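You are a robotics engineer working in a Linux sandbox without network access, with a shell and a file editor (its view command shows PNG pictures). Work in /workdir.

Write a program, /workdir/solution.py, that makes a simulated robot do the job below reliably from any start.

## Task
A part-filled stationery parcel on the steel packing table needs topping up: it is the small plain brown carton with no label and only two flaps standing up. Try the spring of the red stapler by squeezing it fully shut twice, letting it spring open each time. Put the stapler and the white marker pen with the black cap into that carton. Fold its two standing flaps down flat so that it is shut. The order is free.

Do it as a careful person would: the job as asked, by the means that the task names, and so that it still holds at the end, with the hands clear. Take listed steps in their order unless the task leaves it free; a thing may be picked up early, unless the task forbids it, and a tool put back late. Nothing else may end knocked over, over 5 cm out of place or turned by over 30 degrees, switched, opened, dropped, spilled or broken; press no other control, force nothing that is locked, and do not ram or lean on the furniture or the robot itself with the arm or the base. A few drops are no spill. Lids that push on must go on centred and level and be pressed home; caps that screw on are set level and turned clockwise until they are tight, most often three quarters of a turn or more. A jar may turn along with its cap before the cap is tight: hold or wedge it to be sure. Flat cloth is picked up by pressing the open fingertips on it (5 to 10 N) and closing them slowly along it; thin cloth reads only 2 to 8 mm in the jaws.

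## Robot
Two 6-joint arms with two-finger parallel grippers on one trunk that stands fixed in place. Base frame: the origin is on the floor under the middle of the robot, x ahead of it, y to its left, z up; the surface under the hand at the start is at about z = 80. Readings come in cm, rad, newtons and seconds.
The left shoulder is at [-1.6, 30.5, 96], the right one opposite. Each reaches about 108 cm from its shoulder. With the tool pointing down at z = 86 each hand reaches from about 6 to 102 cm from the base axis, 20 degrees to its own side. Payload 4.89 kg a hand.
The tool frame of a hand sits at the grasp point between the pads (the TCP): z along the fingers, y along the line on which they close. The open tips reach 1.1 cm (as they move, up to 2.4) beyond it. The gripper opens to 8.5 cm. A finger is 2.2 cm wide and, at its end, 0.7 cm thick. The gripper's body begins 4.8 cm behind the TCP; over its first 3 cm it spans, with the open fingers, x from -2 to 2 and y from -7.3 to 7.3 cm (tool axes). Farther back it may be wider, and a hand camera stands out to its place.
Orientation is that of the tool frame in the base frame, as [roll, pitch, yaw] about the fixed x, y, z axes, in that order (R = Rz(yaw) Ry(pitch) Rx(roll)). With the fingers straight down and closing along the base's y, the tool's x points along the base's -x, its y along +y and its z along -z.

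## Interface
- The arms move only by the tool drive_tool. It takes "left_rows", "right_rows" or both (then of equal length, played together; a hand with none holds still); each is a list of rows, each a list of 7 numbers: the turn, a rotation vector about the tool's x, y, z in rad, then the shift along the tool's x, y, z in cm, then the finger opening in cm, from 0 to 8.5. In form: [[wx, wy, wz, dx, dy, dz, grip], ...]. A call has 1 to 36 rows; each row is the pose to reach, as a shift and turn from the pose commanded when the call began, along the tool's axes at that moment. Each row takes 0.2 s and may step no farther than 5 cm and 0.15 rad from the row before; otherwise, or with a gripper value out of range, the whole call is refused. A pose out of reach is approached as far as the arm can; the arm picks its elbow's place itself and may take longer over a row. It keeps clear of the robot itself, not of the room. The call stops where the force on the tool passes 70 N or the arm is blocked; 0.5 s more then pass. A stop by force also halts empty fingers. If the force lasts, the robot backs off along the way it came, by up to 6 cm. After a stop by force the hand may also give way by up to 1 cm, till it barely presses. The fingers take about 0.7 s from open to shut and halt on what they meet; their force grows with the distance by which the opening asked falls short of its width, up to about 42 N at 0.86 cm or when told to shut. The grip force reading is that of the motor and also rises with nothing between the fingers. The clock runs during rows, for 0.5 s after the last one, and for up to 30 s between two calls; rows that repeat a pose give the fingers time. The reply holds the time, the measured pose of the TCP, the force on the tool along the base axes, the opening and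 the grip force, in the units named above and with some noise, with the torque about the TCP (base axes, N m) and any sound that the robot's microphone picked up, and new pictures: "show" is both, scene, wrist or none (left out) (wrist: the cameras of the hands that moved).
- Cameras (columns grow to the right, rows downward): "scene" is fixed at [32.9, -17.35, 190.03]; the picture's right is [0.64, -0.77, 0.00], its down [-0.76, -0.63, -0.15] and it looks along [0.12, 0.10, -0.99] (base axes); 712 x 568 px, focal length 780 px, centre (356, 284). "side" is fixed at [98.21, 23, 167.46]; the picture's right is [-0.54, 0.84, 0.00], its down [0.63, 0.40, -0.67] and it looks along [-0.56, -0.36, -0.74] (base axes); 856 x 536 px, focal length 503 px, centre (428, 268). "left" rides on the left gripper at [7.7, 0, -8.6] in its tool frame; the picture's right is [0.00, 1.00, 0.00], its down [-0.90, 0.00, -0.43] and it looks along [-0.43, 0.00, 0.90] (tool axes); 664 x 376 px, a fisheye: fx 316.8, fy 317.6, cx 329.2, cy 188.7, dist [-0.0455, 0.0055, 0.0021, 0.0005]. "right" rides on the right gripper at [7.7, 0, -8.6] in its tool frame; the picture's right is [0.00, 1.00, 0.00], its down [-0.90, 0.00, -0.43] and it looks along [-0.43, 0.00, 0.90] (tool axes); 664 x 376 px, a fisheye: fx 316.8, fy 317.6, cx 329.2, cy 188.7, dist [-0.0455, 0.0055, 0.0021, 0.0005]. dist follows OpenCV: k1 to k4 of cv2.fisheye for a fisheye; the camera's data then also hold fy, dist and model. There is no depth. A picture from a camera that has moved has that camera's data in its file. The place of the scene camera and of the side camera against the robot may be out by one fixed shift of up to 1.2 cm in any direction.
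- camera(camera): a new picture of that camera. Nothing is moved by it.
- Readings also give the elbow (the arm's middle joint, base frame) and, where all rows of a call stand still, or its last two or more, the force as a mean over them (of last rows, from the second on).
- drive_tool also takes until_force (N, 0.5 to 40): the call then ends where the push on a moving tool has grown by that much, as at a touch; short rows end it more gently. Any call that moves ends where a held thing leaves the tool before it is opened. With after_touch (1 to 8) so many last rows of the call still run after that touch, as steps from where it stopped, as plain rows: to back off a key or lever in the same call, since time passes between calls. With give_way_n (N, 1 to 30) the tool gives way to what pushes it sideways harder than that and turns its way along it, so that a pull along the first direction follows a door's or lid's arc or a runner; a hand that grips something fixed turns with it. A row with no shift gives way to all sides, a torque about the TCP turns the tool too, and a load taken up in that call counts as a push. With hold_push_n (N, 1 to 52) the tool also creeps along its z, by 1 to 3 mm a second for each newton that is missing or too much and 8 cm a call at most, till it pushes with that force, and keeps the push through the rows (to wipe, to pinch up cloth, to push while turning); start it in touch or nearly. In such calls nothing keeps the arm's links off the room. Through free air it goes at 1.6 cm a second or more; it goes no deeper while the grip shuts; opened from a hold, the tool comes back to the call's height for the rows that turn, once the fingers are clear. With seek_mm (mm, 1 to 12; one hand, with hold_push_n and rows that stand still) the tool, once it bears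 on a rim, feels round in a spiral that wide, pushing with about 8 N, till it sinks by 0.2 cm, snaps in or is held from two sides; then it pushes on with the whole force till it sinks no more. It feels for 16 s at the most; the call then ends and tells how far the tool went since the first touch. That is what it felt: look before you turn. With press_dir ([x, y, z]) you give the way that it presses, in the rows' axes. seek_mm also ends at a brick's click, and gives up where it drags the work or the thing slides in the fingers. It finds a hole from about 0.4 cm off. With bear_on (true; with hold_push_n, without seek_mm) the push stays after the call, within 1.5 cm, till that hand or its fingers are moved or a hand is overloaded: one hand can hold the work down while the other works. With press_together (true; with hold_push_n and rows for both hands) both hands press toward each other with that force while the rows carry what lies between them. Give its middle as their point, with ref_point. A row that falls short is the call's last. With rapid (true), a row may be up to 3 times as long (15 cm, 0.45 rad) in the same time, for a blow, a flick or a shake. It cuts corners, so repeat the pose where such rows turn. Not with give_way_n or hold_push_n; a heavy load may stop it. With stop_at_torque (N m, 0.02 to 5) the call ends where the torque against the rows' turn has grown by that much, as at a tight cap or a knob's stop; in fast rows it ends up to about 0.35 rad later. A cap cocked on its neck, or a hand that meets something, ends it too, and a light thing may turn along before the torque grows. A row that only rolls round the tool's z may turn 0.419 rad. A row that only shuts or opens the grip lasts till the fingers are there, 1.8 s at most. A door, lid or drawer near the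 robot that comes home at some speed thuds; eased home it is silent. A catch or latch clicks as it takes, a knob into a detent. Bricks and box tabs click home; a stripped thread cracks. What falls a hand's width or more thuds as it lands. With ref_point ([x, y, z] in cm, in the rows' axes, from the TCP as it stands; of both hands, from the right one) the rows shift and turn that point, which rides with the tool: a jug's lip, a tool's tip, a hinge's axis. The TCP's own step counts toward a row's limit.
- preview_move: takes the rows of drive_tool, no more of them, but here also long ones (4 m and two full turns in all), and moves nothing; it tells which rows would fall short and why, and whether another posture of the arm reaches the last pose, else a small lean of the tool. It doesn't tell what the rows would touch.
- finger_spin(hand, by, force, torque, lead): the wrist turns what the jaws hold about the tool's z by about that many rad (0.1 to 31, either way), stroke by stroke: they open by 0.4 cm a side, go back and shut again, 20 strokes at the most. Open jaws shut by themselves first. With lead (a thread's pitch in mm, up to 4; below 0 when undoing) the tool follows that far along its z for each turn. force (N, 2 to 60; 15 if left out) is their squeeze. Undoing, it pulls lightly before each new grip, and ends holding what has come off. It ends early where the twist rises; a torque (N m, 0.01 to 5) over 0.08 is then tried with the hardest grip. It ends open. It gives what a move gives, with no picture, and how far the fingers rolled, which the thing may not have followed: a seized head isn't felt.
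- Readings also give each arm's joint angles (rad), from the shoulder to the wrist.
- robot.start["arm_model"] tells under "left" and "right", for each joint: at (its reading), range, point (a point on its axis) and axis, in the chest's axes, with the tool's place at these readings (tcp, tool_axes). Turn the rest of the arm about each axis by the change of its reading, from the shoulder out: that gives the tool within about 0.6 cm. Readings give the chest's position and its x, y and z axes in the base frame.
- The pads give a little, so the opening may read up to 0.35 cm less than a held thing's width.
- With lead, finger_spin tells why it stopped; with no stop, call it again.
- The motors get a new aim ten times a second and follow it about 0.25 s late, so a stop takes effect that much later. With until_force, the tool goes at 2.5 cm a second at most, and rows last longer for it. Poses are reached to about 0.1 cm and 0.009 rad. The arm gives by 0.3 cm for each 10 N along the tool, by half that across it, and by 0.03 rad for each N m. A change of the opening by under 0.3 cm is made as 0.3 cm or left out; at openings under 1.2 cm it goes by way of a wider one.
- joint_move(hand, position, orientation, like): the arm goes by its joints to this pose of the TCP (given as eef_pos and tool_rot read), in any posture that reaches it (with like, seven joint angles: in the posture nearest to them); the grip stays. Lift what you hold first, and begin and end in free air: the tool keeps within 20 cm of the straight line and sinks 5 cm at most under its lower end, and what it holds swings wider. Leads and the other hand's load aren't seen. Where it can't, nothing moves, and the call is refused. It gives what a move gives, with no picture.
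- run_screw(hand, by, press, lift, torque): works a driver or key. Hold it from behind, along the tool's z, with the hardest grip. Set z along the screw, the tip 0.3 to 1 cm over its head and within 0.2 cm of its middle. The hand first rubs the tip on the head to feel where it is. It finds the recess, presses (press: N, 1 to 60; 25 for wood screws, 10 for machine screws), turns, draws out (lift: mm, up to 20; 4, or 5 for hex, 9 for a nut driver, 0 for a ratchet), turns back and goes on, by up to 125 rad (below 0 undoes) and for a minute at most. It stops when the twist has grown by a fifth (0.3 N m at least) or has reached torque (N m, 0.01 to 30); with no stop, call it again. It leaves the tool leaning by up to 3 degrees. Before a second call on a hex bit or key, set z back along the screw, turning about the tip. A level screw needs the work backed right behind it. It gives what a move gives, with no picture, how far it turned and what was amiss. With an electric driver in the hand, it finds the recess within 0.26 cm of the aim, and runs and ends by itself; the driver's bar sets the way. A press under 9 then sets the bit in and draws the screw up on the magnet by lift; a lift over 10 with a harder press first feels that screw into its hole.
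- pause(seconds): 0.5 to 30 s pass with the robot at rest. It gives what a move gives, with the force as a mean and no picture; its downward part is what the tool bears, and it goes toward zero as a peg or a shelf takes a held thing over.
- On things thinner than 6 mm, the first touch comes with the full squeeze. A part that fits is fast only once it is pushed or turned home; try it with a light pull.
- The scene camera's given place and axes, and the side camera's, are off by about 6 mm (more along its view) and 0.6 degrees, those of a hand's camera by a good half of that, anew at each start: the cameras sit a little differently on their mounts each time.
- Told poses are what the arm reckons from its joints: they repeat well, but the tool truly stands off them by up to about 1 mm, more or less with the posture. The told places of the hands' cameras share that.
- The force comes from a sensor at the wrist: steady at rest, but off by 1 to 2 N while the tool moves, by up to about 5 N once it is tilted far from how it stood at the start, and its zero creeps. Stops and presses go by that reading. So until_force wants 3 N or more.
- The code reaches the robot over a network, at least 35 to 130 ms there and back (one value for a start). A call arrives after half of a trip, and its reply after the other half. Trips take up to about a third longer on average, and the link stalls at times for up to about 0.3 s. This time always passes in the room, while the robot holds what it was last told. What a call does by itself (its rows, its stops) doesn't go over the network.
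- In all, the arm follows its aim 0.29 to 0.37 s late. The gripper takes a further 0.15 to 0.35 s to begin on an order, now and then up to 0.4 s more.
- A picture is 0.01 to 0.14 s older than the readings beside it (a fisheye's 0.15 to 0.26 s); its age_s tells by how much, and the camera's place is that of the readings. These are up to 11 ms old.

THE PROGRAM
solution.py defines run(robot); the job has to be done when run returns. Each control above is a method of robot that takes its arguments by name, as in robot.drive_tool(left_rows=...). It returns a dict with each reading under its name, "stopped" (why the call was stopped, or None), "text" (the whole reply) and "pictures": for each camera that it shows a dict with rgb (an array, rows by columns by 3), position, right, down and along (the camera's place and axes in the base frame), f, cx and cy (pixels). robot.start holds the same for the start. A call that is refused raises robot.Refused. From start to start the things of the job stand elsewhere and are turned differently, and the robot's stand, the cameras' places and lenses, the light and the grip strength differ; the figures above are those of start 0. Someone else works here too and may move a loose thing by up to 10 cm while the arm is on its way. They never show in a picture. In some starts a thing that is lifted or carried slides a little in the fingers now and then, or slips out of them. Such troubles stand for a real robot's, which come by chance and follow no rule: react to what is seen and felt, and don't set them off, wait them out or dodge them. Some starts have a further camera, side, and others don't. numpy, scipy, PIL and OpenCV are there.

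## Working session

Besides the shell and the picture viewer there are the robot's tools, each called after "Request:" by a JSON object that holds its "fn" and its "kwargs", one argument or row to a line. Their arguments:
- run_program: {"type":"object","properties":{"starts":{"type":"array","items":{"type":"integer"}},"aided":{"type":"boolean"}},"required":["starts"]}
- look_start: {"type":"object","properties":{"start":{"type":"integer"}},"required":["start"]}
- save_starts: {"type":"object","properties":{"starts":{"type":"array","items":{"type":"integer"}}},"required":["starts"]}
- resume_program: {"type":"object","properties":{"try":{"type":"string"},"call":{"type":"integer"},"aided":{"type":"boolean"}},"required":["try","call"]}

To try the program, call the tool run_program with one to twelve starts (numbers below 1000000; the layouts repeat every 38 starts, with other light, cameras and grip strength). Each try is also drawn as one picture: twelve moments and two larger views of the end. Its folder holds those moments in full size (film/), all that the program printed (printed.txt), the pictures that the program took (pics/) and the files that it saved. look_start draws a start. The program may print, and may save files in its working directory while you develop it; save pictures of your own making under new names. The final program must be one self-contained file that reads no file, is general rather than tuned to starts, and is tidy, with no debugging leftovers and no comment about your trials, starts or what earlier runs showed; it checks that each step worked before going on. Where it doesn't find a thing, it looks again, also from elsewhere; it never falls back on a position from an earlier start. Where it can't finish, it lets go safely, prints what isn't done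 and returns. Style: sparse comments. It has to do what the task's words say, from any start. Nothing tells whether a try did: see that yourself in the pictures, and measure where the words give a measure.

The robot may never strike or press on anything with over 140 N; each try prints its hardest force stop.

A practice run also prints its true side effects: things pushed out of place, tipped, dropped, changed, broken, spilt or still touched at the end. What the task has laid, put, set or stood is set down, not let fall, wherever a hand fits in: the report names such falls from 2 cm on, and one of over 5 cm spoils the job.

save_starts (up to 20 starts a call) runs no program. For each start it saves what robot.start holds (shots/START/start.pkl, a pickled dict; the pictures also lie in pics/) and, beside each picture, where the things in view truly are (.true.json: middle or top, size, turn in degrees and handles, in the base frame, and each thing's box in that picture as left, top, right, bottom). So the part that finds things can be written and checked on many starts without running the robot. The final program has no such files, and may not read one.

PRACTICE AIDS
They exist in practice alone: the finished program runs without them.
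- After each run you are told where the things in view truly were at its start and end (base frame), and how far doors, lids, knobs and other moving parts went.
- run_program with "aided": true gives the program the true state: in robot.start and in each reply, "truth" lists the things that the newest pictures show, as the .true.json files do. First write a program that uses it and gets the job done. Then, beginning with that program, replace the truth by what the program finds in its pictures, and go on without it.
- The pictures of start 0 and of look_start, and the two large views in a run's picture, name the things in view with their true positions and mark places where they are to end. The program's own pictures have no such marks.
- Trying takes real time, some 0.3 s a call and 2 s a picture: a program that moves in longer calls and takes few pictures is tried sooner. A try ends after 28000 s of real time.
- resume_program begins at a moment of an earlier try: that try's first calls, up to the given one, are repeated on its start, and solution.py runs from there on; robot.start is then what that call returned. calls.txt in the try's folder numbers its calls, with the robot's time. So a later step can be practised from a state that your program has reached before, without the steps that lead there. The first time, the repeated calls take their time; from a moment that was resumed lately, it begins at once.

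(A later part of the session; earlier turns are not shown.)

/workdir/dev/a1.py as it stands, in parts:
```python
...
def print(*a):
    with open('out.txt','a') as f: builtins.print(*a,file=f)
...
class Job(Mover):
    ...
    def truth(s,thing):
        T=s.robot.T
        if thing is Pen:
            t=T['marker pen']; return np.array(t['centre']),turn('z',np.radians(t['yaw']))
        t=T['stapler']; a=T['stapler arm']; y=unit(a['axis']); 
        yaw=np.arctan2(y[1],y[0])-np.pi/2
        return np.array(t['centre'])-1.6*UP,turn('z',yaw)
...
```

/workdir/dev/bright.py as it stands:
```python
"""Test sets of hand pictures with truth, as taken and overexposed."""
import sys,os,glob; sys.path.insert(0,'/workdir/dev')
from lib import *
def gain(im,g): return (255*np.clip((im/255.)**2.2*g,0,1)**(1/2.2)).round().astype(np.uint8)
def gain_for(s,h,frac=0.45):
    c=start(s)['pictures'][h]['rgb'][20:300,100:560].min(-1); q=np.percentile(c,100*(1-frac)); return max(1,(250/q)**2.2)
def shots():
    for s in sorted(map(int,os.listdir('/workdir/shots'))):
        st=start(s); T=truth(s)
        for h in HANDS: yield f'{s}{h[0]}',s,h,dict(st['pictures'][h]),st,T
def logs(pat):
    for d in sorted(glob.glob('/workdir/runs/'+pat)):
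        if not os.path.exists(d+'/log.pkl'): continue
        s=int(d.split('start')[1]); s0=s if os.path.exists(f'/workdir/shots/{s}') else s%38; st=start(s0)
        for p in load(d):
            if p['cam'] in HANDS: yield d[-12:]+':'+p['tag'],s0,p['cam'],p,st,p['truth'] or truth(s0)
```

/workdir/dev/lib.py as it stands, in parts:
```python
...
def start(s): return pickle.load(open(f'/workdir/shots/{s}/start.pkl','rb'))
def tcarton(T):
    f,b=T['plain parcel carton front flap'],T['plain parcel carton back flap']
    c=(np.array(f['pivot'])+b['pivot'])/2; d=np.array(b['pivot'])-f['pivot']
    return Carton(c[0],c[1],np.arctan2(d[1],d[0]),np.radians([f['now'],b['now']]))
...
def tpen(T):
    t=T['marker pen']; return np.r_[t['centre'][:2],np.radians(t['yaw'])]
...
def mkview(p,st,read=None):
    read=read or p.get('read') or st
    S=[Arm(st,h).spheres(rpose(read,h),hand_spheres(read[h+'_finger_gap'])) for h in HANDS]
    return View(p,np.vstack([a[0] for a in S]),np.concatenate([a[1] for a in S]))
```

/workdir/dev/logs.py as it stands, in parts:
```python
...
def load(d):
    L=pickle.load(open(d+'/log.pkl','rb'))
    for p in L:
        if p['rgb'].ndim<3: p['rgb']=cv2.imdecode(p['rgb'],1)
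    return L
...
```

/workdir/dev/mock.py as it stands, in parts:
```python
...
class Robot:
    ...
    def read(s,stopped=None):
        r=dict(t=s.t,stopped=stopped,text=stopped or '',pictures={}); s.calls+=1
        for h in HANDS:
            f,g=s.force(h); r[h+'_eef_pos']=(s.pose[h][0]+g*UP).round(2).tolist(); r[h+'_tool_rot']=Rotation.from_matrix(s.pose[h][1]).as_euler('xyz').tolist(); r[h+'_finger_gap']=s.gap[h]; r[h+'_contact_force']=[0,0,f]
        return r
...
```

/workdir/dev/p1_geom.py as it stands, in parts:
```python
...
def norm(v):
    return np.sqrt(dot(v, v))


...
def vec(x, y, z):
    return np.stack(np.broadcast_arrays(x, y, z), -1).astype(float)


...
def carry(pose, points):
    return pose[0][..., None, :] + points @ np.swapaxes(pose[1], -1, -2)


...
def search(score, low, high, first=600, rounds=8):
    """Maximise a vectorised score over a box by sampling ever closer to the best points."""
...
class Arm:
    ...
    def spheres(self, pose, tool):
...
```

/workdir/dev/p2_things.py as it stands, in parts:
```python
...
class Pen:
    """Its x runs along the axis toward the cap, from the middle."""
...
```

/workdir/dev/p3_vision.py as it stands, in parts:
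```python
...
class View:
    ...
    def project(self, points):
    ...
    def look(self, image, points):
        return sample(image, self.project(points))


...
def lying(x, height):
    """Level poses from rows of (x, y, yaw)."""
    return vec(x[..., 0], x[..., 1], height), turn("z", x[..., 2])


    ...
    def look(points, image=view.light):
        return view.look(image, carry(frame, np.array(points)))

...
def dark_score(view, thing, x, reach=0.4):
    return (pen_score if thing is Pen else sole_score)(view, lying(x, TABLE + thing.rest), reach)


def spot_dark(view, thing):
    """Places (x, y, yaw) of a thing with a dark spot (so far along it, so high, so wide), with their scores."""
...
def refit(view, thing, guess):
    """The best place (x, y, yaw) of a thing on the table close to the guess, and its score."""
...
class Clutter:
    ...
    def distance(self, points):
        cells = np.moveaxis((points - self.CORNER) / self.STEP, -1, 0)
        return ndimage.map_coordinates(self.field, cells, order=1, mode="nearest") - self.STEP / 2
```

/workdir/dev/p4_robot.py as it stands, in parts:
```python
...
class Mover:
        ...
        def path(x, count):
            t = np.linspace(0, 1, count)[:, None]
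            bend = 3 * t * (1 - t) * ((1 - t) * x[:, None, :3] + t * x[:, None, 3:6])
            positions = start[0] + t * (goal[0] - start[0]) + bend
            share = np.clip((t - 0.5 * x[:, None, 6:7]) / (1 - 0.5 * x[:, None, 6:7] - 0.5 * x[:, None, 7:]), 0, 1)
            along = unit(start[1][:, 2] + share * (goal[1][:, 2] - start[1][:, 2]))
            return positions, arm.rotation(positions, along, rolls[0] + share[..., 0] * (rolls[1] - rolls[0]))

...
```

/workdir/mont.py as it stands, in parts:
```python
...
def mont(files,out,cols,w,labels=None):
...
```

Request:
{"fn": "run_program", "kwargs": {
  "starts": [119,210,249,213,278],
  "aided": true
}}

```text
start 119: the program ran to its end; ended at 338 s after 119 calls; force stops 0; side effects: none; picture: runs/026_start119/film.png
truly, at the start (base frame, cm): stapler arm middle [51.1, 12.4, 84.1], turned to -0.0 degrees (shut 0.0, open 9.0); stapler middle [51.0, 12.5, 81.6], turned -20.0 degrees; plain parcel carton top [50.7, -14.6, 80.6], turned -86.0 degrees; marker pen middle [67.5, 15.3, 80.9], turned 99.0 degrees; plain parcel carton front flap middle [41.2, -15.3, 104.8], turned to 1.7 degrees (shut 90.0, open -10.0); plain parcel carton back flap middle [60.0, -13.9, 104.8], turned to 3.4 degrees (shut 90.0, open -10.0); plain parcel carton left flap middle [50.0, -6.1, 95.6], turned to 168.0 degrees (shut 90.0, open -10.0); plain parcel carton right flap middle [51.4, -23.1, 95.6], turned to 168.0 degrees (shut 90.0, open -10.0)
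truly, at the end (base frame, cm): stapler arm middle [52.2, -14.7, 89.7], turned to -0.0 degrees (shut 0.0, open 9.0); stapler middle [52.1, -14.8, 87.2], turned 39.0 degrees; marker pen middle [48.2, -12.6, 86.6], turned -134.0 degrees; plain parcel carton front flap middle [46.0, -15.0, 99.9], turned to 90.1 degrees (shut 90.0, open -10.0); plain parcel carton back flap middle [55.4, -14.2, 99.9], turned to 90.0 degrees (shut 90.0, open -10.0); long parcel carton front flap middle [37.8, -62.7, 104.7], turned to -10.0 degrees (shut 90.0, open -10.0); long parcel carton left flap middle [48.2, -53.1, 104.9], turned to 1.4 degrees (shut 90.0, open -10.0); long parcel carton right flap middle [49.6, -70.6, 104.9], turned to 0.0 degrees (shut 90.0, open -10.0); long parcel carton back flap middle [59.7, -60.9, 104.8], turned to -7.0 degrees (shut 90.0, open -10.0); long parcel carton middle [48.9, -61.8, 90.1], turned -85.0 degrees
truly, parts that move: stapler arm turns from 0 (shut) to 9 (open) degrees: -0 at the start, -0 to 9 on the way, -0 at the end; plain parcel carton front flap turns from 90 (shut) to -10 (open) degrees: 1.7 at the start, 1.7 to 90.1 on the way, 90.1 at the end; plain parcel carton back flap turns from 90 (shut) to -10 (open) degrees: 3.4 at the start, 3.4 to 90.1 on the way, 90 at the end; plain parcel carton left flap turns from 90 (shut) to -10 (open) degrees: 168 at the start, 168 to 168.1 on the way, 168.1 at the end; plain parcel carton right flap turns from 90 (shut) to -10 (open) degrees: 168 at the start, 168 to 168.1 on the way, 168.1 at the end; long parcel carton front flap turns from 90 (shut) to -10 (open) degrees: -10 at the start, -10 to -10 on the way, -10 at the end; long parcel carton left flap turns from 90 (shut) to -10 (open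) degrees: 1.4 at the start, 1.4 to 1.4 on the way, 1.4 at the end; long parcel carton right flap turns from 90 (shut) to -10 (open) degrees: 0 at the start, 0 to 0 on the way, 0 at the end
Done.

start 210: the program ran to its end; ended at 306 s after 108 calls; force stops 0; side effects: none; picture: runs/026_start210/film.png
truly, at the start (base frame, cm): stapler arm middle [49.0, 37.1, 84.1], turned to -0.0 degrees (shut 0.0, open 9.0); stapler middle [49.1, 37.1, 81.6], turned 179.0 degrees; plain parcel carton top [55.7, -9.3, 80.6], turned -86.0 degrees; marker pen middle [50.0, 10.4, 80.9], turned -177.0 degrees; plain parcel carton front flap middle [46.2, -10.0, 104.8], turned to 1.7 degrees (shut 90.0, open -10.0); plain parcel carton back flap middle [65.0, -8.6, 104.8], turned to 3.4 degrees (shut 90.0, open -10.0); plain parcel carton right flap middle [56.4, -17.8, 95.6], turned to 168.0 degrees (shut 90.0, open -10.0); plain parcel carton left flap middle [55.0, -0.8, 95.6], turned to 168.0 degrees (shut 90.0, open -10.0)
truly, at the end (base frame, cm): stapler arm middle [55.0, -10.8, 89.7], turned to -0.0 degrees (shut 0.0, open 9.0); stapler middle [54.9, -10.7, 87.2], turned -23.0 degrees; marker pen middle [56.7, -6.9, 86.5], turned -29.0 degrees; plain parcel carton front flap middle [51.0, -9.7, 99.9], turned to 90.1 degrees (shut 90.0, open -10.0); plain parcel carton back flap middle [60.4, -8.9, 99.9], turned to 90.0 degrees (shut 90.0, open -10.0); long parcel carton front flap middle [42.8, -57.4, 104.7], turned to -10.0 degrees (shut 90.0, open -10.0); long parcel carton right flap middle [54.6, -65.3, 104.9], turned to 0.0 degrees (shut 90.0, open -10.0); long parcel carton left flap middle [53.2, -47.8, 104.9], turned to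 1.4 degrees (shut 90.0, open -10.0); long parcel carton back flap middle [64.7, -55.6, 104.8], turned to -7.0 degrees (shut 90.0, open -10.0); long parcel carton middle [53.9, -56.5, 90.1], turned -85.0 degrees
truly, parts that move: stapler arm turns from 0 (shut) to 9 (open) degrees: -0 at the start, -0 to 9 on the way, -0 at the end; plain parcel carton front flap turns from 90 (shut) to -10 (open) degrees: 1.7 at the start, 1.7 to 90.1 on the way, 90.1 at the end; plain parcel carton back flap turns from 90 (shut) to -10 (open) degrees: 3.4 at the start, 3.4 to 90.1 on the way, 90 at the end; plain parcel carton right flap turns from 90 (shut) to -10 (open) degrees: 168 at the start, 168 to 168.1 on the way, 168.1 at the end; plain parcel carton left flap turns from 90 (shut) to -10 (open) degrees: 168 at the start, 168 to 168.1 on the way, 168.1 at the end; long parcel carton front flap turns from 90 (shut) to -10 (open) degrees: -10 at the start, -10 to -10 on the way, -10 at the end; long parcel carton right flap turns from 90 (shut) to -10 (open) degrees: 0 at the start, 0 to 0 on the way, 0 at the end; long parcel carton left flap turns from 90 (shut) to -10 (open) degrees: 1.4 at the start, 1.4 to 1.4 on the way, 1.4 at the end
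Done.

start 249: the program ran to its end; ended at 302 s after 109 calls; force stops 0; side effects: none; picture: runs/026_start249/film.png
truly, at the start (base frame, cm): stapler arm middle [55.3, 11.8, 84.1], turned to -0.0 degrees (shut 0.0, open 9.0); stapler middle [55.4, 11.7, 81.6], turned 123.0 degrees; plain parcel carton top [58.1, -22.9, 80.6], turned -86.0 degrees; marker pen middle [62.5, -3.4, 80.9], turned -29.0 degrees; plain parcel carton front flap middle [48.6, -23.6, 104.8], turned to 1.7 degrees (shut 90.0, open -10.0); plain parcel carton back flap middle [67.4, -22.2, 104.8], turned to 3.4 degrees (shut 90.0, open -10.0); plain parcel carton right flap middle [58.8, -31.4, 95.6], turned to 168.0 degrees (shut 90.0, open -10.0); long parcel carton left flap middle [55.6, -61.4, 104.9], turned to 1.4 degrees (shut 90.0, open -10.0); plain parcel carton left flap middle [57.4, -14.4, 95.6], turned to 168.0 degrees (shut 90.0, open -10.0); plain parcel carton middle [58.1, -22.9, 90.1], turned -86.0 degrees; rice cracker case front flap middle [83.0, -5.6, 106.8], turned to 97.2 degrees (shut 90.0, open -10.0); long parcel carton front flap middle [45.2, -71.0, 104.7], turned to -10.0 degrees (shut 90.0, open -10.0)
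truly, at the end (base frame, cm): stapler arm middle [59.5, -24.0, 89.7], turned to -0.0 degrees (shut 0.0, open 9.0); stapler middle [59.4, -24.1, 87.2], turned 36.0 degrees; marker pen middle [57.1, -20.3, 86.5], turned 41.0 degrees; plain parcel carton front flap middle [53.4, -23.3, 99.9], turned to 90.1 degrees (shut 90.0, open -10.0); plain parcel carton back flap middle [62.8, -22.5, 99.9], turned to 90.0 degrees (shut 90.0, open -10.0); long parcel carton front flap middle [45.2, -71.0, 104.7], turned to -10.0 degrees (shut 90.0, open -10.0); long parcel carton left flap middle [55.6, -61.4, 104.9], turned to 1.4 degrees (shut 90.0, open -10.0); long parcel carton right flap middle [57.0, -78.9, 104.9], turned to 0.0 degrees (shut 90.0, open -10.0); long parcel carton back flap middle [67.1, -69.2, 104.8], turned to -7.0 degrees (shut 90.0, open -10.0)
truly, parts that move: stapler arm turns from 0 (shut) to 9 (open) degrees: -0 at the start, -0 to 9 on the way, -0 at the end; plain parcel carton front flap turns from 90 (shut) to -10 (open) degrees: 1.7 at the start, 1.7 to 90.1 on the way, 90.1 at the end; plain parcel carton back flap turns from 90 (shut) to -10 (open) degrees: 3.4 at the start, -2 to 90.1 on the way, 90 at the end; plain parcel carton right flap turns from 90 (shut) to -10 (open) degrees: 168 at the start, 168 to 168.1 on the way, 168.1 at the end; long parcel carton left flap turns from 90 (shut) to -10 (open) degrees: 1.4 at the start, 1.4 to 1.4 on the way, 1.4 at the end; plain parcel carton left flap turns from 90 (shut) to -10 (open) degrees: 168 at the start, 168 to 168.1 on the way, 168.1 at the end; rice cracker case front flap turns from 90 (shut) to -10 (open) degrees: 97.2 at the start, 97.2 to 97.2 on the way, 97.2 at the end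; long parcel carton front flap turns from 90 (shut) to -10 (open) degrees: -10 at the start, -10 to -10 on the way, -10 at the end
Done.

start 213: the program ran to its end; ended at 288 s after 103 calls; force stops 0; side effects: none; picture: runs/026_start213/film.png
truly, at the start (base frame, cm): stapler arm middle [44.7, 10.2, 84.1], turned to -0.0 degrees (shut 0.0, open 9.0); stapler middle [44.8, 10.1, 81.6], turned 141.0 degrees; plain parcel carton top [63.5, -17.9, 80.6], turned -86.0 degrees; marker pen middle [65.1, 8.0, 80.9], turned -39.0 degrees; plain parcel carton front flap middle [54.0, -18.6, 104.8], turned to 1.7 degrees (shut 90.0, open -10.0); plain parcel carton back flap middle [72.8, -17.2, 104.8], turned to 3.4 degrees (shut 90.0, open -10.0)
truly, at the end (base frame, cm): stapler arm middle [61.5, -17.8, 89.7], turned to -0.0 degrees (shut 0.0, open 9.0); stapler middle [61.4, -17.9, 87.2], turned 51.0 degrees; marker pen middle [65.7, -19.5, 86.5], turned -132.0 degrees; plain parcel carton front flap middle [58.8, -18.3, 99.9], turned to 90.0 degrees (shut 90.0, open -10.0); plain parcel carton back flap middle [68.2, -17.5, 99.9], turned to 90.0 degrees (shut 90.0, open -10.0); long parcel carton front flap middle [50.6, -66.0, 104.7], turned to -10.0 degrees (shut 90.0, open -10.0); long parcel carton left flap middle [61.0, -56.4, 104.9], turned to 1.4 degrees (shut 90.0, open -10.0); long parcel carton right flap middle [62.4, -73.9, 104.9], turned to 0.0 degrees (shut 90.0, open -10.0); long parcel carton back flap middle [72.5, -64.2, 104.8], turned to -7.0 degrees (shut 90.0, open -10.0)
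truly, parts that move: stapler arm turns from 0 (shut) to 9 (open) degrees: -0 at the start, -0 to 9 on the way, -0 at the end; plain parcel carton front flap turns from 90 (shut) to -10 (open) degrees: 1.7 at the start, 1.7 to 90 on the way, 90 at the end; plain parcel carton back flap turns from 90 (shut) to -10 (open) degrees: 3.4 at the start, 3.4 to 90 on the way, 90 at the end; long parcel carton front flap turns from 90 (shut) to -10 (open) degrees: -10 at the start, -10 to -10 on the way, -10 at the end; long parcel carton left flap turns from 90 (shut) to -10 (open) degrees: 1.4 at the start, 1.4 to 1.4 on the way, 1.4 at the end; long parcel carton right flap turns from 90 (shut) to -10 (open) degrees: 0 at the start, 0 to 0 on the way, 0 at the end; long parcel carton back flap turns from 90 (shut) to -10 (open) degrees: -7 at the start, -7 to -7 on the way, -7 at the end; plain parcel carton right flap turns from 90 (shut) to -10 (open) degrees: 168 at the start, 168 to 168.1 on the way, 168.1 at the end
Done.

start 278: the program ran to its end; ended at 327 s after 116 calls; force stops 0; side effects: none; picture: runs/026_start278/film.png
truly, at the start (base frame, cm): stapler arm middle [39.4, 4.2, 84.1], turned to -0.0 degrees (shut 0.0, open 9.0); stapler middle [39.3, 4.1, 81.6], turned 61.0 degrees; plain parcel carton top [50.7, -33.5, 80.6], turned -86.0 degrees; marker pen middle [67.5, 7.7, 80.9], turned 135.0 degrees; plain parcel carton front flap middle [41.2, -34.2, 104.8], turned to 1.7 degrees (shut 90.0, open -10.0); plain parcel carton back flap middle [60.0, -32.8, 104.8], turned to 3.4 degrees (shut 90.0, open -10.0); plain parcel carton left flap middle [50.0, -25.0, 95.6], turned to 168.0 degrees (shut 90.0, open -10.0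); plain parcel carton right flap middle [51.3, -42.0, 95.6], turned to 168.0 degrees (shut 90.0, open -10.0)
truly, at the end (base frame, cm): stapler arm middle [49.3, -32.9, 89.7], turned to -0.0 degrees (shut 0.0, open 9.0); stapler middle [49.2, -33.0, 87.2], turned 35.0 degrees; marker pen middle [51.5, -35.9, 86.6], turned 35.0 degrees; plain parcel carton front flap middle [46.0, -33.9, 99.9], turned to 90.1 degrees (shut 90.0, open -10.0); plain parcel carton back flap middle [55.4, -33.1, 99.9], turned to 90.0 degrees (shut 90.0, open -10.0); long parcel carton left flap middle [48.2, -71.9, 104.9], turned to 1.4 degrees (shut 90.0, open -10.0); long parcel carton front flap middle [37.8, -81.5, 104.7], turned to -10.0 degrees (shut 90.0, open -10.0); long parcel carton back flap middle [59.7, -79.7, 104.8], turned to -7.0 degrees (shut 90.0, open -10.0); long parcel carton right flap middle [49.6, -89.4, 104.9], turned to 0.0 degrees (shut 90.0, open -10.0); plain parcel carton right flap middle [51.3, -42.1, 95.6], turned to 168.1 degrees (shut 90.0, open -10.0)
truly, parts that move: stapler arm turns from 0 (shut) to 9 (open) degrees: -0 at the start, -0 to 9 on the way, -0 at the end; plain parcel carton front flap turns from 90 (shut) to -10 (open) degrees: 1.7 at the start, 1.7 to 90.1 on the way, 90.1 at the end; plain parcel carton back flap turns from 90 (shut) to -10 (open) degrees: 3.4 at the start, 3.4 to 90.1 on the way, 90 at the end; plain parcel carton left flap turns from 90 (shut) to -10 (open) degrees: 168 at the start, 168 to 168.1 on the way, 168.1 at the end; plain parcel carton right flap turns from 90 (shut) to -10 (open) degrees: 168 at the start, 168 to 168.1 on the way, 168.1 at the end; long parcel carton left flap turns from 90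 (shut) to -10 (open) degrees: 1.4 at the start, 1.4 to 1.4 on the way, 1.4 at the end; long parcel carton front flap turns from 90 (shut) to -10 (open) degrees: -10 at the start, -10 to -10 on the way, -10 at the end; long parcel carton back flap turns from 90 (shut) to -10 (open) degrees: -7 at the start, -7 to -7 on the way, -7 at the end
Done.
```

```bash
cd /workdir; cat > dev/marg.py <<'EOF'
import re,sys,glob
for d in sorted(sum((glob.glob('runs/'+a) for a in sys.argv[1:]),[])):
    L=open(d+'/out.txt').read().splitlines(); o=dict(cart=[],lid=[],pk=[],st=[],ev=[]); prev=''
    for l in L:
        t=l.strip(); n=re.findall(r'-?\d+\.?\d*',t)
        if t.startswith('fit_carton'): o['cart'].append(n[-2][-3:] if n[-2][0]=='0' else n[-2])
        if t.startswith('lid_op'): o['lid'].append(n[-1])
        if t.startswith('packed'): o['pk'].append(t.split()[1][0]+n[-1][1:])
        if t.startswith('still_there'): o['st'].append(t.split()[2][0]+re.findall(r'-?\d+\.?\d*',prev)[-1][1:]+('' if 'True' in t else '!'))
        if t.startswith('< confirm False'): o['ev'].append('noconf')
        if t.startswith('touch_cover') and 'False' in t: o['ev'].append('notouch')
        if t.startswith('press_shut') and 'False' in t: o['ev'].append('nopress')
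        if t.startswith('> lost'): o['ev'].append('LOST')
        if t.startswith('> put_back'): o['ev'].append('BACK')
        if t.startswith('> fetch'): o['ev'].append('FETCH')
        if t.startswith('< pick_up False'): o['ev'].append('nopick')
        if t.startswith('travel'): o['ev'].append('notravel')
        if 'leant' in t or 'hardest' in t: o['ev'].append('LEANT')
        if t.startswith('!') and 'left the tool' in t: o['ev'].append('slip')
        prev=t
    print(d[5:].replace('_start',':'),'|'.join(' '.join(v) for v in o.values()))
EOF
python3 dev/marg.py '021*' '026*'; cut -c1-170 runs/026_start249/out.txt | grep -v "^ *pic\|^ *< \|refit\|push\|touch_cover\|press_shut\|merge\|still_there left\|still_there right\|> close_in\|> confirm" | head -50
```

```text
021:116 .97 .90 .68 .68|0.25 0.25|m.61 s.95|m.69 m.47! m.70 m.71 s.98 s.82 s.97 s.96|nopick
021:117 .87 1.04 .54 .59|0.25 0.25|m.62 s.79|m.73 m.73 s.91 s.79 s.79 s.76|
021:118 1.03 1.03 .60 .66|0.50 0.25|m.58 s.98|m.74 m.75 s.97 s.89 s.92 s.91 s.91 s.91|slip nopick
021:119 .91 .98||||noconf noconf noconf noconf noconf noconf noconf
021:121 .98 1.02 .65 .48|0.25 0.25|m.57 s.92|m.66 m.67 s.96 s.92 s.98 s.97 s.97 s.97|slip notravel LOST
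021:122 .88 .91 .46 .55|0.75 0.50|m.64 s.88|m.68 m.66 s.78 s.77 s.86 s.76|
021:123 .88 .98 .64 .66|0.25 0.25|m.59 s.95|m.69 m.71 m.69! m.69 m.70 s.98 s.79 s.97 s.94|slip nopick nopick
021:124 .89 .90 .65 .68|0.25 0.25|m.63 s.98|m.70 m.69 s.98 s.76 s.99 s.99|
021:125 .98 .98 .68 .78|0.25 0.25|m.56 s.93|m.70 m.70 s.97 s.91 s.88 s.78|
021:129 .98 1.00 .40 .62|0.25 0.25|m.65 s.93|m.69 m.63 s.72 s.71 s.96 s.93|
021:130 .94 .95 .66 .74|0.25 0.25|m.64 s.97|m.67 m.70 m.69 m.71 s.99 s.78 s.98 s.98 s.99! s.98 s.99|slip nopick slip nopick nopick
021:131 .98 .93 .68 .68|0.25 0.25|m.58 s.95|m.65 m.67! m.66 m.68 s.96 s.77 s.93 s.85|nopick
026:119 .91 .98 .60 .63|0.25 0.25|m.31 m.59 m.60 s.93|m.59 m.64 s.96 s.93 s.96 s.97|noconf noconf
026:210 .95 .99 .71 .86|0.25 0.25|m.28 m.60 m.57 s.98|m.62 m.67 s.97 s.92 s.98 s.99|
026:213 .95 1.00 .55 .52|0.25 0.25|m.48 s.91|m.66 m.68 s.90 s.84 s.80 s.77! s.81 s.81|nopick
026:249 .88 .99 .62 .70|0.25 0.25|m.38 s.90|m.71 m.72 s.94 s.77 s.77 s.73|noconf
026:278 .93 .90 .49 .67|0.25 0.25|m.54 s.91|m.65 m.66 s.72 s.83 s.91 s.82|noconf noconf
> find carton t=0
  fit_carton [ 57.97 -22.92   0.1 ] 7 1.57 = ([ 58.16 -23.59   0.09] 0.88 0.31)
  fit_carton [ 57.97 -22.92   0.1 ] 7 1.57 = ([ 57.86 -22.48   0.08] 0.99 0.35)
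  fit_flaps (([ 58.16 -23.59   0.08]) ([ 57.86 -22.48   0.08])) -0.27 0.70 = (0.02 0.04)
> find marker t=25
> find stapler t=63
> pack marker t=74
 plan_grasp marker = (right ([-2.94  0.41  2.03]) ([-2.94  0.    2.07]) [0.71 1.34 0.35 0.58])
 > pick_up right marker ([-2.94  0.41  2.03]) ([-2.94  0.    2.07]) t=74
 > stow right [0.71 1.34 0.35 0.58] t=108
  plan_berth right [0.71 1.34 0.35 0.58] = (([ 57.37 -19.96  86.5 ]) 0.14)
  # truth marker pen [62.5, -3.4, 80.9] -29.0 -> [57.0, -20.3, 103.3] 41.0 35
  fit_carton [ 58.01 -23.03   0.08] 11 0.50 = ([ 57.97 -22.85   0.08] 0.62 0.34)
  carton_still_there  = True
  > let_go_inside right ([ 57.37 -19.96  86.5 ]) t=126
   # truth marker pen [57.0, -20.3, 103.3] 41.0 -> [57.1, -20.3, 86.5] 41.0 36
   packed marker = (([ 57.42 -19.43  86.5 ]) 0.38)
> try_spring  t=137
 plan_press  = (right ([4.2 0.  7.8]))
 ! t=164 right [57.93, 7.98, 86.81] [0.3, -4.4, 7.4] 0.0 ['heard: thud']
 ! t=178 right [57.94, 7.97, 86.8] [0.6, -4.7, 6.6] 0.0 ['heard: thud']
> pack stapler t=193
 plan_grasp stapler = (right ([-0.02  0.    4.8 ]) ([-0.02  0.    4.8 ]) [-2.54 -0.51  0.69 -0.92])
 > pick_up right stapler ([-0.02  0.    4.8 ]) ([-0.02  0.    4.8 ]) t=193
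 > stow right [-2.54 -0.51  0.69 -0.92] t=218
  plan_berth right [-2.54 -0.51  0.69 -0.92] = (([ 59.28 -24.04  85.6 ]) 1.24)
  # truth stapler [55.4, 11.8, 81.6] 124.0 -> [59.4, -24.1, 104.1] 37.0 1
  fit_carton [ 58.01 -23.03   0.08] 11 0.50 = ([ 57.96 -22.77   0.08] 0.70 0.37)
  carton_still_there  = True
  > let_go_inside right ([ 59.28 -24.04  85.6 ]) t=237
   # truth stapler [59.4, -24.1, 104.1] 37.0 -> [59.4, -24.1, 87.2] 36.0 0
   packed stapler = (([ 59.42 -23.99  85.6 ]) 0.90)
> shut_carton  t=247
 > fold 1 0.35 t=247
  ! t=262 right [61.82, -22.72, 102.38] [-0.5, -0.1, 0.5] 0.0 ['heard: thud', 'stopped in row 12 (right hand): the force on the tool changed by as much as was asked; the'
  straight right [ 61.83 -22.72 101.9 ] = False
 > fold -1 0.35 t=266
  ! t=279 right [54.2, -23.36, 102.39] [0.3, -0.3, 0.1] 0.0 ['heard: thud', 'stopped in row 13 (right hand): the force on the tool changed by as much as was asked; the']
  straight right [ 54.19 -23.35 101.9 ] = False
 lid_opening  = 0.25
 lid_opening  = 0.25
> withdraw  t=294
END carton [ 58.01 -23.03   0.08] [0.01 0.01] {'left': array([0.11, 0.14, 0.07]), 'right': array([0.09, 0.51, 0.24])} cpu 25
```

```bash
cd /workdir; for s in 119 249 278; do echo == $s; cut -c1-130 runs/026_start$s/out.txt | sed -n '/> find marker/,/> pack marker/p' | grep -v "find\|< confirm True" | awk '/refit/{printf "%s ", $NF; next} /pic/{printf "[%s %s %s %s] ", $2,$3,$4,$5; next} {print}' | cut -c1-260; done
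```

```text
== 119
 > confirm marker [65.98 14.04  1.72] t=25
[4 left [69.1, 14.55,] [5 left [63.0, 13.59,] 0.29) 0.61) 0.07) 0.06)  < confirm False
 > confirm marker [64.42 22.41 -1.29] t=48
[6 left [64.13, 19.44,] [7 left [64.77, 25.37,] 0.60) 0.44) 0.06) 0.07) 0.60) 0.44) 0.06) 0.07)  < confirm False
 > confirm marker [65.75 13.97  1.73] t=61
[8 left [64.11, 16.48,] [9 left [67.41, 11.43,] 0.61) 0.57) 0.07) 0.08) 0.61) 0.57) 0.07) 0.06)   merge left () ([66.82 14.64  1.73] [68.14 15.9   1.72]) = [67.48 15.27  1.73]
 > confirm stapler [49.5  11.23  2.79] t=74
[10 left [48.45, 8.5,] [11 left [50.61, 14.1,] 0.96) 0.95) 0.87) 0.90) 0.96) 0.95) 0.87) 0.90) 0.96) 0.95) 0.87) 0.90)   merge left () ([51.11 12.29  2.78] [51.32 12.53  2.79]) = [51.21 12.41  2.78]
> pack marker t=87
== 249
 > confirm marker [63.05 -3.09 -0.54] t=25
[4 right [59.76, -2.38,] [5 right [59.69, -8.33,] 0.46) 0.53) 0.03) 0.04) 0.46) 0.53) 0.03) 0.04) 0.42) 0.47) 0.11) 0.11)  < confirm False
 > confirm marker [55.96  6.51  1.83] t=38
[6 left [57.17, 9.33,] [7 left [54.83, 3.74,] 0.64) 0.64) 0.04) 0.06) 0.64) 0.64) 0.02) 0.05)   merge left () ([62.52 -3.02 -0.5 ] [62.6  -3.35 -0.48]) = [62.56 -3.18 -0.49]
 > confirm stapler [55.61 12.52  2.25] t=63
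[8 left [54.69, 9.65,] [9 left [56.49, 15.43,] 0.96) 0.97) 0.89) 0.93) 0.96) 0.97) 0.89) 0.93) 0.89) 0.93) 0.96) 0.97)   merge left () ([55.38 11.8  -0.98] [55.38 11.84 -0.98]) = [55.38 11.82 -0.98]
> pack marker t=74
== 278
 > confirm marker [67.11  7.43  2.38] t=22
[4 left [65.6, 11.68,] [5 left [61.64, 7.13,] 0.49) 0.58) 0.18) 0.10) 0.49) 0.58) 0.18) 0.11)  < confirm False
 > confirm marker [34.93 -3.82  0.79] t=45
[6 right [33.02, -1.45,] [7 right [36.81, -6.28,] 0.29) 0.56) 0.18) 0.12)  < confirm False
 > confirm marker [68.03  6.93  2.32] t=64
[8 left [64.2, 7.25,] [9 left [61.36, 12.41,] 0.61) 0.58) 0.12) 0.14) 0.61) 0.58) 0.12) 0.14)   merge left () ([67.54  7.    2.37] [67.45  8.12  2.37]) = [67.49  7.56  2.37]
 > confirm stapler [39.17  3.96 -2.07] t=89
[10 left [40.83, 6.52,] [11 left [37.52, 1.5,] 0.97) 0.84) 0.69) 0.88) 0.69) 0.88) 0.97) 0.84) 0.97) 0.84) 0.69) 0.88)   merge left () ([39.37  4.22 -2.07] [39.31  4.42 -2.09]) = [39.34  4.32 -2.08]
> pack marker t=102
```

```bash
cd /workdir; cat > /tmp/e.py <<'EOF'
import sys; sys.path.insert(0,'/workdir/dev')
from bright import *
import inspect
ims=[];lab=[]
for s,tags in ((119,(4,5,7)),(249,(4,5)),(278,(4,5,6,7)),(210,(4,5))):
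    L=load(f'runs/026_start{s}'); st=start(s)
    for t in tags:
        p=L[t]; v=mkview(p,st); x=tpen(p['truth']); 
        if s==278 and t in (6,7): x=np.array([34.93,-3.82,.79])
        r,val=refit(v,Pen,x); c=v.project(vec(r[0],r[1],80.9)).astype(int)
        im=cv2.getRectSubPix(p['rgb'],(110,110),(float(c[0]),float(c[1]))); ims.append(cv2.resize(im[...,::-1],(300,300),interpolation=cv2.INTER_CUBIC)); lab.append(f'{s}:{t} {val:.2f}')
mont(ims,'v/a.png',6,200,lab)
EOF
python3 /tmp/e.py
```

```text
(no output)
```

View /workdir/v/a.png

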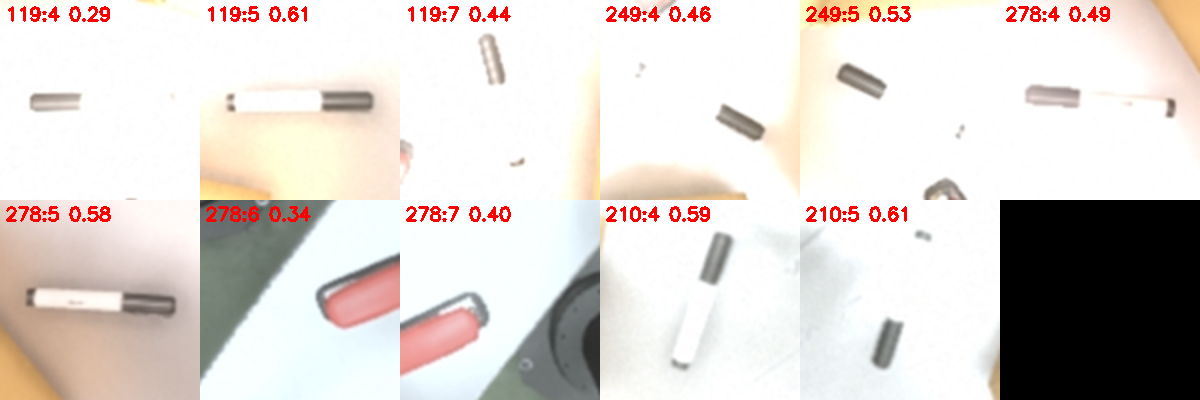

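```bash
cd /workdir; cat > /tmp/f.py <<'EOF'
import sys,time; sys.path.insert(0,'/workdir/dev')
from bright import *
over=int(sys.argv[1]); R=[]; N=[]
V=[(0,0,1),(0.4,5.42,5.58),(0.8,5.42,5.58),(0.6,5.3,5.58),(0.5,5.5,5.58)]
D=list(shots())[::2][:: 1 if not over else 2]+list(logs('026_*'))+(list(logs('014_*')) if not over else [])
for name,s,h,p,st,T in D:
    if 'marker pen' not in T or T['marker pen']['centre'][2]>81.5: continue
    if over and ':' not in name: p=dict(p,rgb=gain(p['rgb'],gain_for(s,h)))
    elif over: continue
    x=tpen(T); v=mkview(p,st); pts=carry(lying(x,80.9),Pen.spheres[:,:3]*1.2)
    seen=np.isfinite(v.look(v.light,pts)).all() and norm(v.position[:2]-x[:2])<28 and tcarton(truth(s)).distance(np.linspace(pts,v.position+0*pts,30)).min()>1
    if not seen: continue
    L=v.light.copy(); row=[]
    for k,a,b in V:
        v.light=(L+k*np.clip((L-a)/(b-a),0,1)).astype(np.float32)
        r,good=max((search(lambda y:dark_score(v,Pen,y),x+[0,0,w]-[2,2,.2],x+[0,0,w]+[2,2,.2],1000,6) for w in (0,np.pi)),key=second)
        F=[f for f in spot_dark(v,Pen) if norm(f[0][:2]-x[:2])>3.5]
        row.append((good,max([f[1] for f in F],default=0),norm(r[:2]-x[:2])))
    R.append(row); N.append(name)
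R=np.array(R); print('over',over,len(R))
for i,k in enumerate(V): print(k,'true',np.percentile(R[:,i,0],[0,3,10,25,50]),'false',np.percentile(R[:,i,1],[50,90,97,100]),'below .54:',(R[:,i,0]<.54).sum(),'false>.54',(R[:,i,1]>.54).sum(),'false>true',(R[:,i,1]>R[:,i,0]).sum())
for j in np.argsort(R[:,0,0])[:10]: print(N[j],R[j,:,0],R[j,:,1])
EOF
python3 /tmp/f.py 0 > /tmp/o0 & python3 /tmp/f.py 1 > /tmp/o1; wait; cat /tmp/o0 /tmp/o1 | cut -c1-200
```

```text
over 0 111
(0, 0, 1) true [0.29 0.47 0.56 0.59 0.63] false [0.4  0.47 0.51 0.55] below .54: 9 false>.54 1 false>true 1
(0.4, 5.42, 5.58) true [0.46 0.57 0.62 0.65 0.69] false [0.42 0.52 0.55 0.61] below .54: 2 false>.54 6 false>true 0
(0.8, 5.42, 5.58) true [0.52 0.58 0.63 0.66 0.71] false [0.45 0.57 0.62 0.66] below .54: 1 false>.54 15 false>true 0
(0.6, 5.3, 5.58) true [0.47 0.6  0.65 0.67 0.71] false [0.45 0.56 0.61 0.64] below .54: 2 false>.54 18 false>true 0
(0.5, 5.5, 5.58) true [0.53 0.57 0.62 0.65 0.68] false [0.42 0.52 0.56 0.61] below .54: 2 false>.54 7 false>true 0
026_start119:4 [0.29 0.46 0.54 0.47 0.53] [0.34 0.44 0.48 0.45 0.39]
210l [0.4  0.66 0.76 0.67 0.7 ] [0.32 0.52 0.61 0.54 0.56]
026_start119:7 [0.44 0.68 0.77 0.7  0.71] [0.38 0.36 0.42 0.43 0.4 ]
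026_start249:4 [0.46 0.64 0.73 0.66 0.69] [0.42 0.45 0.5  0.55 0.45]
026_start278:4 [0.49 0.7  0.78 0.73 0.72] [0.45 0.52 0.55 0.56 0.52]
226l [0.52 0.7  0.78 0.75 0.71] [0.38 0.54 0.62 0.58 0.56]
026_start249:5 [0.53 0.71 0.79 0.73 0.73] [0.47 0.54 0.58 0.6  0.51]
/014_start37:9 [0.53 0.53 0.52 0.54 0.54] [0.4 0.4 0.4 0.4 0.4]
208l [0.54 0.59 0.62 0.67 0.58] [0.33 0.39 0.44 0.53 0.37]
29l [0.54 0.69 0.76 0.74 0.67] [0.41 0.48 0.52 0.53 0.45]
over 1 22
(0, 0, 1) true [0.29 0.33 0.47 0.52 0.56] false [0.35 0.39 0.4  0.4 ] below .54: 8 false>.54 0 false>true 1
(0.4, 5.42, 5.58) true [0.45 0.52 0.69 0.7  0.71] false [0.45 0.57 0.59 0.6 ] below .54: 1 false>.54 4 false>true 2
(0.8, 5.42, 5.58) true [0.53 0.62 0.76 0.78 0.78] false [0.56 0.66 0.68 0.7 ] below .54: 1 false>.54 15 false>true 1
(0.6, 5.3, 5.58) true [0.47 0.54 0.71 0.74 0.76] false [0.49 0.59 0.65 0.66] below .54: 1 false>.54 6 false>true 2
(0.5, 5.5, 5.58) true [0.51 0.6  0.68 0.71 0.72] false [0.46 0.59 0.59 0.59] below .54: 1 false>.54 5 false>true 1
29l [0.29 0.45 0.53 0.47 0.51] [0.35 0.59 0.67 0.66 0.58]
219l [0.36 0.57 0.67 0.58 0.66] [0.32 0.57 0.67 0.59 0.59]
248l [0.47 0.69 0.78 0.71 0.72] [0.39 0.56 0.63 0.56 0.58]
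264l [0.51 0.7  0.79 0.73 0.73] [0.33 0.54 0.6  0.54 0.59]
203l [0.51 0.7  0.79 0.74 0.73] [0.31 0.37 0.5  0.44 0.41]
254l [0.52 0.7  0.78 0.73 0.72] [0.36 0.44 0.56 0.4  0.42]
207l [0.52 0.7  0.78 0.74 0.71] [0.39 0.46 0.55 0.51 0.43]
31l [0.53 0.71 0.79 0.75 0.74] [0.35 0.45 0.57 0.47 0.45]
9l [0.55 0.72 0.79 0.76 0.74] [0.34 0.44 0.54 0.48 0.42]
252l [0.55 0.69 0.76 0.75 0.67] [0.4  0.49 0.53 0.58 0.46]
```

```bash
cd /workdir; cat > /tmp/g.py <<'EOF'
import sys,time; sys.path.insert(0,'/workdir/dev')
from bright import *
out=[]
D=[(n,s,h,dict(p,rgb=gain(p['rgb'],gain_for(s,h))),st,T) for n,s,h,p,st,T in list(shots())[::6]]+list(logs('026_*'))
for name,s,h,p,st,T in D:
    if 'marker pen' not in T: continue
    x=tpen(T); v=mkview(p,st)
    if v.position[2]<120: continue
    v.light=(v.light+0.5*np.clip((v.light-5.5)/.08,0,1)).astype(np.float32)
    for r,val in spot_dark(v,Pen):
        if val>.5 and norm(r[:2]-x[:2])>3.5: out.append((val,name,r,p,v))
out.sort(key=lambda o:-o[0]); ims=[];lab=[]; print(len(D),len(out))
for val,name,r,p,v in out[:18]:
    c=v.project(vec(r[0],r[1],80.9)); im=cv2.resize(cv2.getRectSubPix(p['rgb'],(110,110),(float(c[0]),float(c[1])))[...,::-1],(220,220),interpolation=cv2.INTER_CUBIC)
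    for q,col in zip((v.project(carry(lying(r,80.9),vec([4.2,-6.3],0,.5)))-c)*2+110,((255,0,0),(0,160,0))): cv2.circle(im,tuple(int(a) for a in q),9,col,1)
    ims.append(im); lab.append(f'{name[-6:]} {val:.2f} {r[0]:.0f},{r[1]:.0f}')
mont(ims,'v/a.png',6,200,lab)
EOF
python3 /tmp/g.py
```

```text
146 28
```

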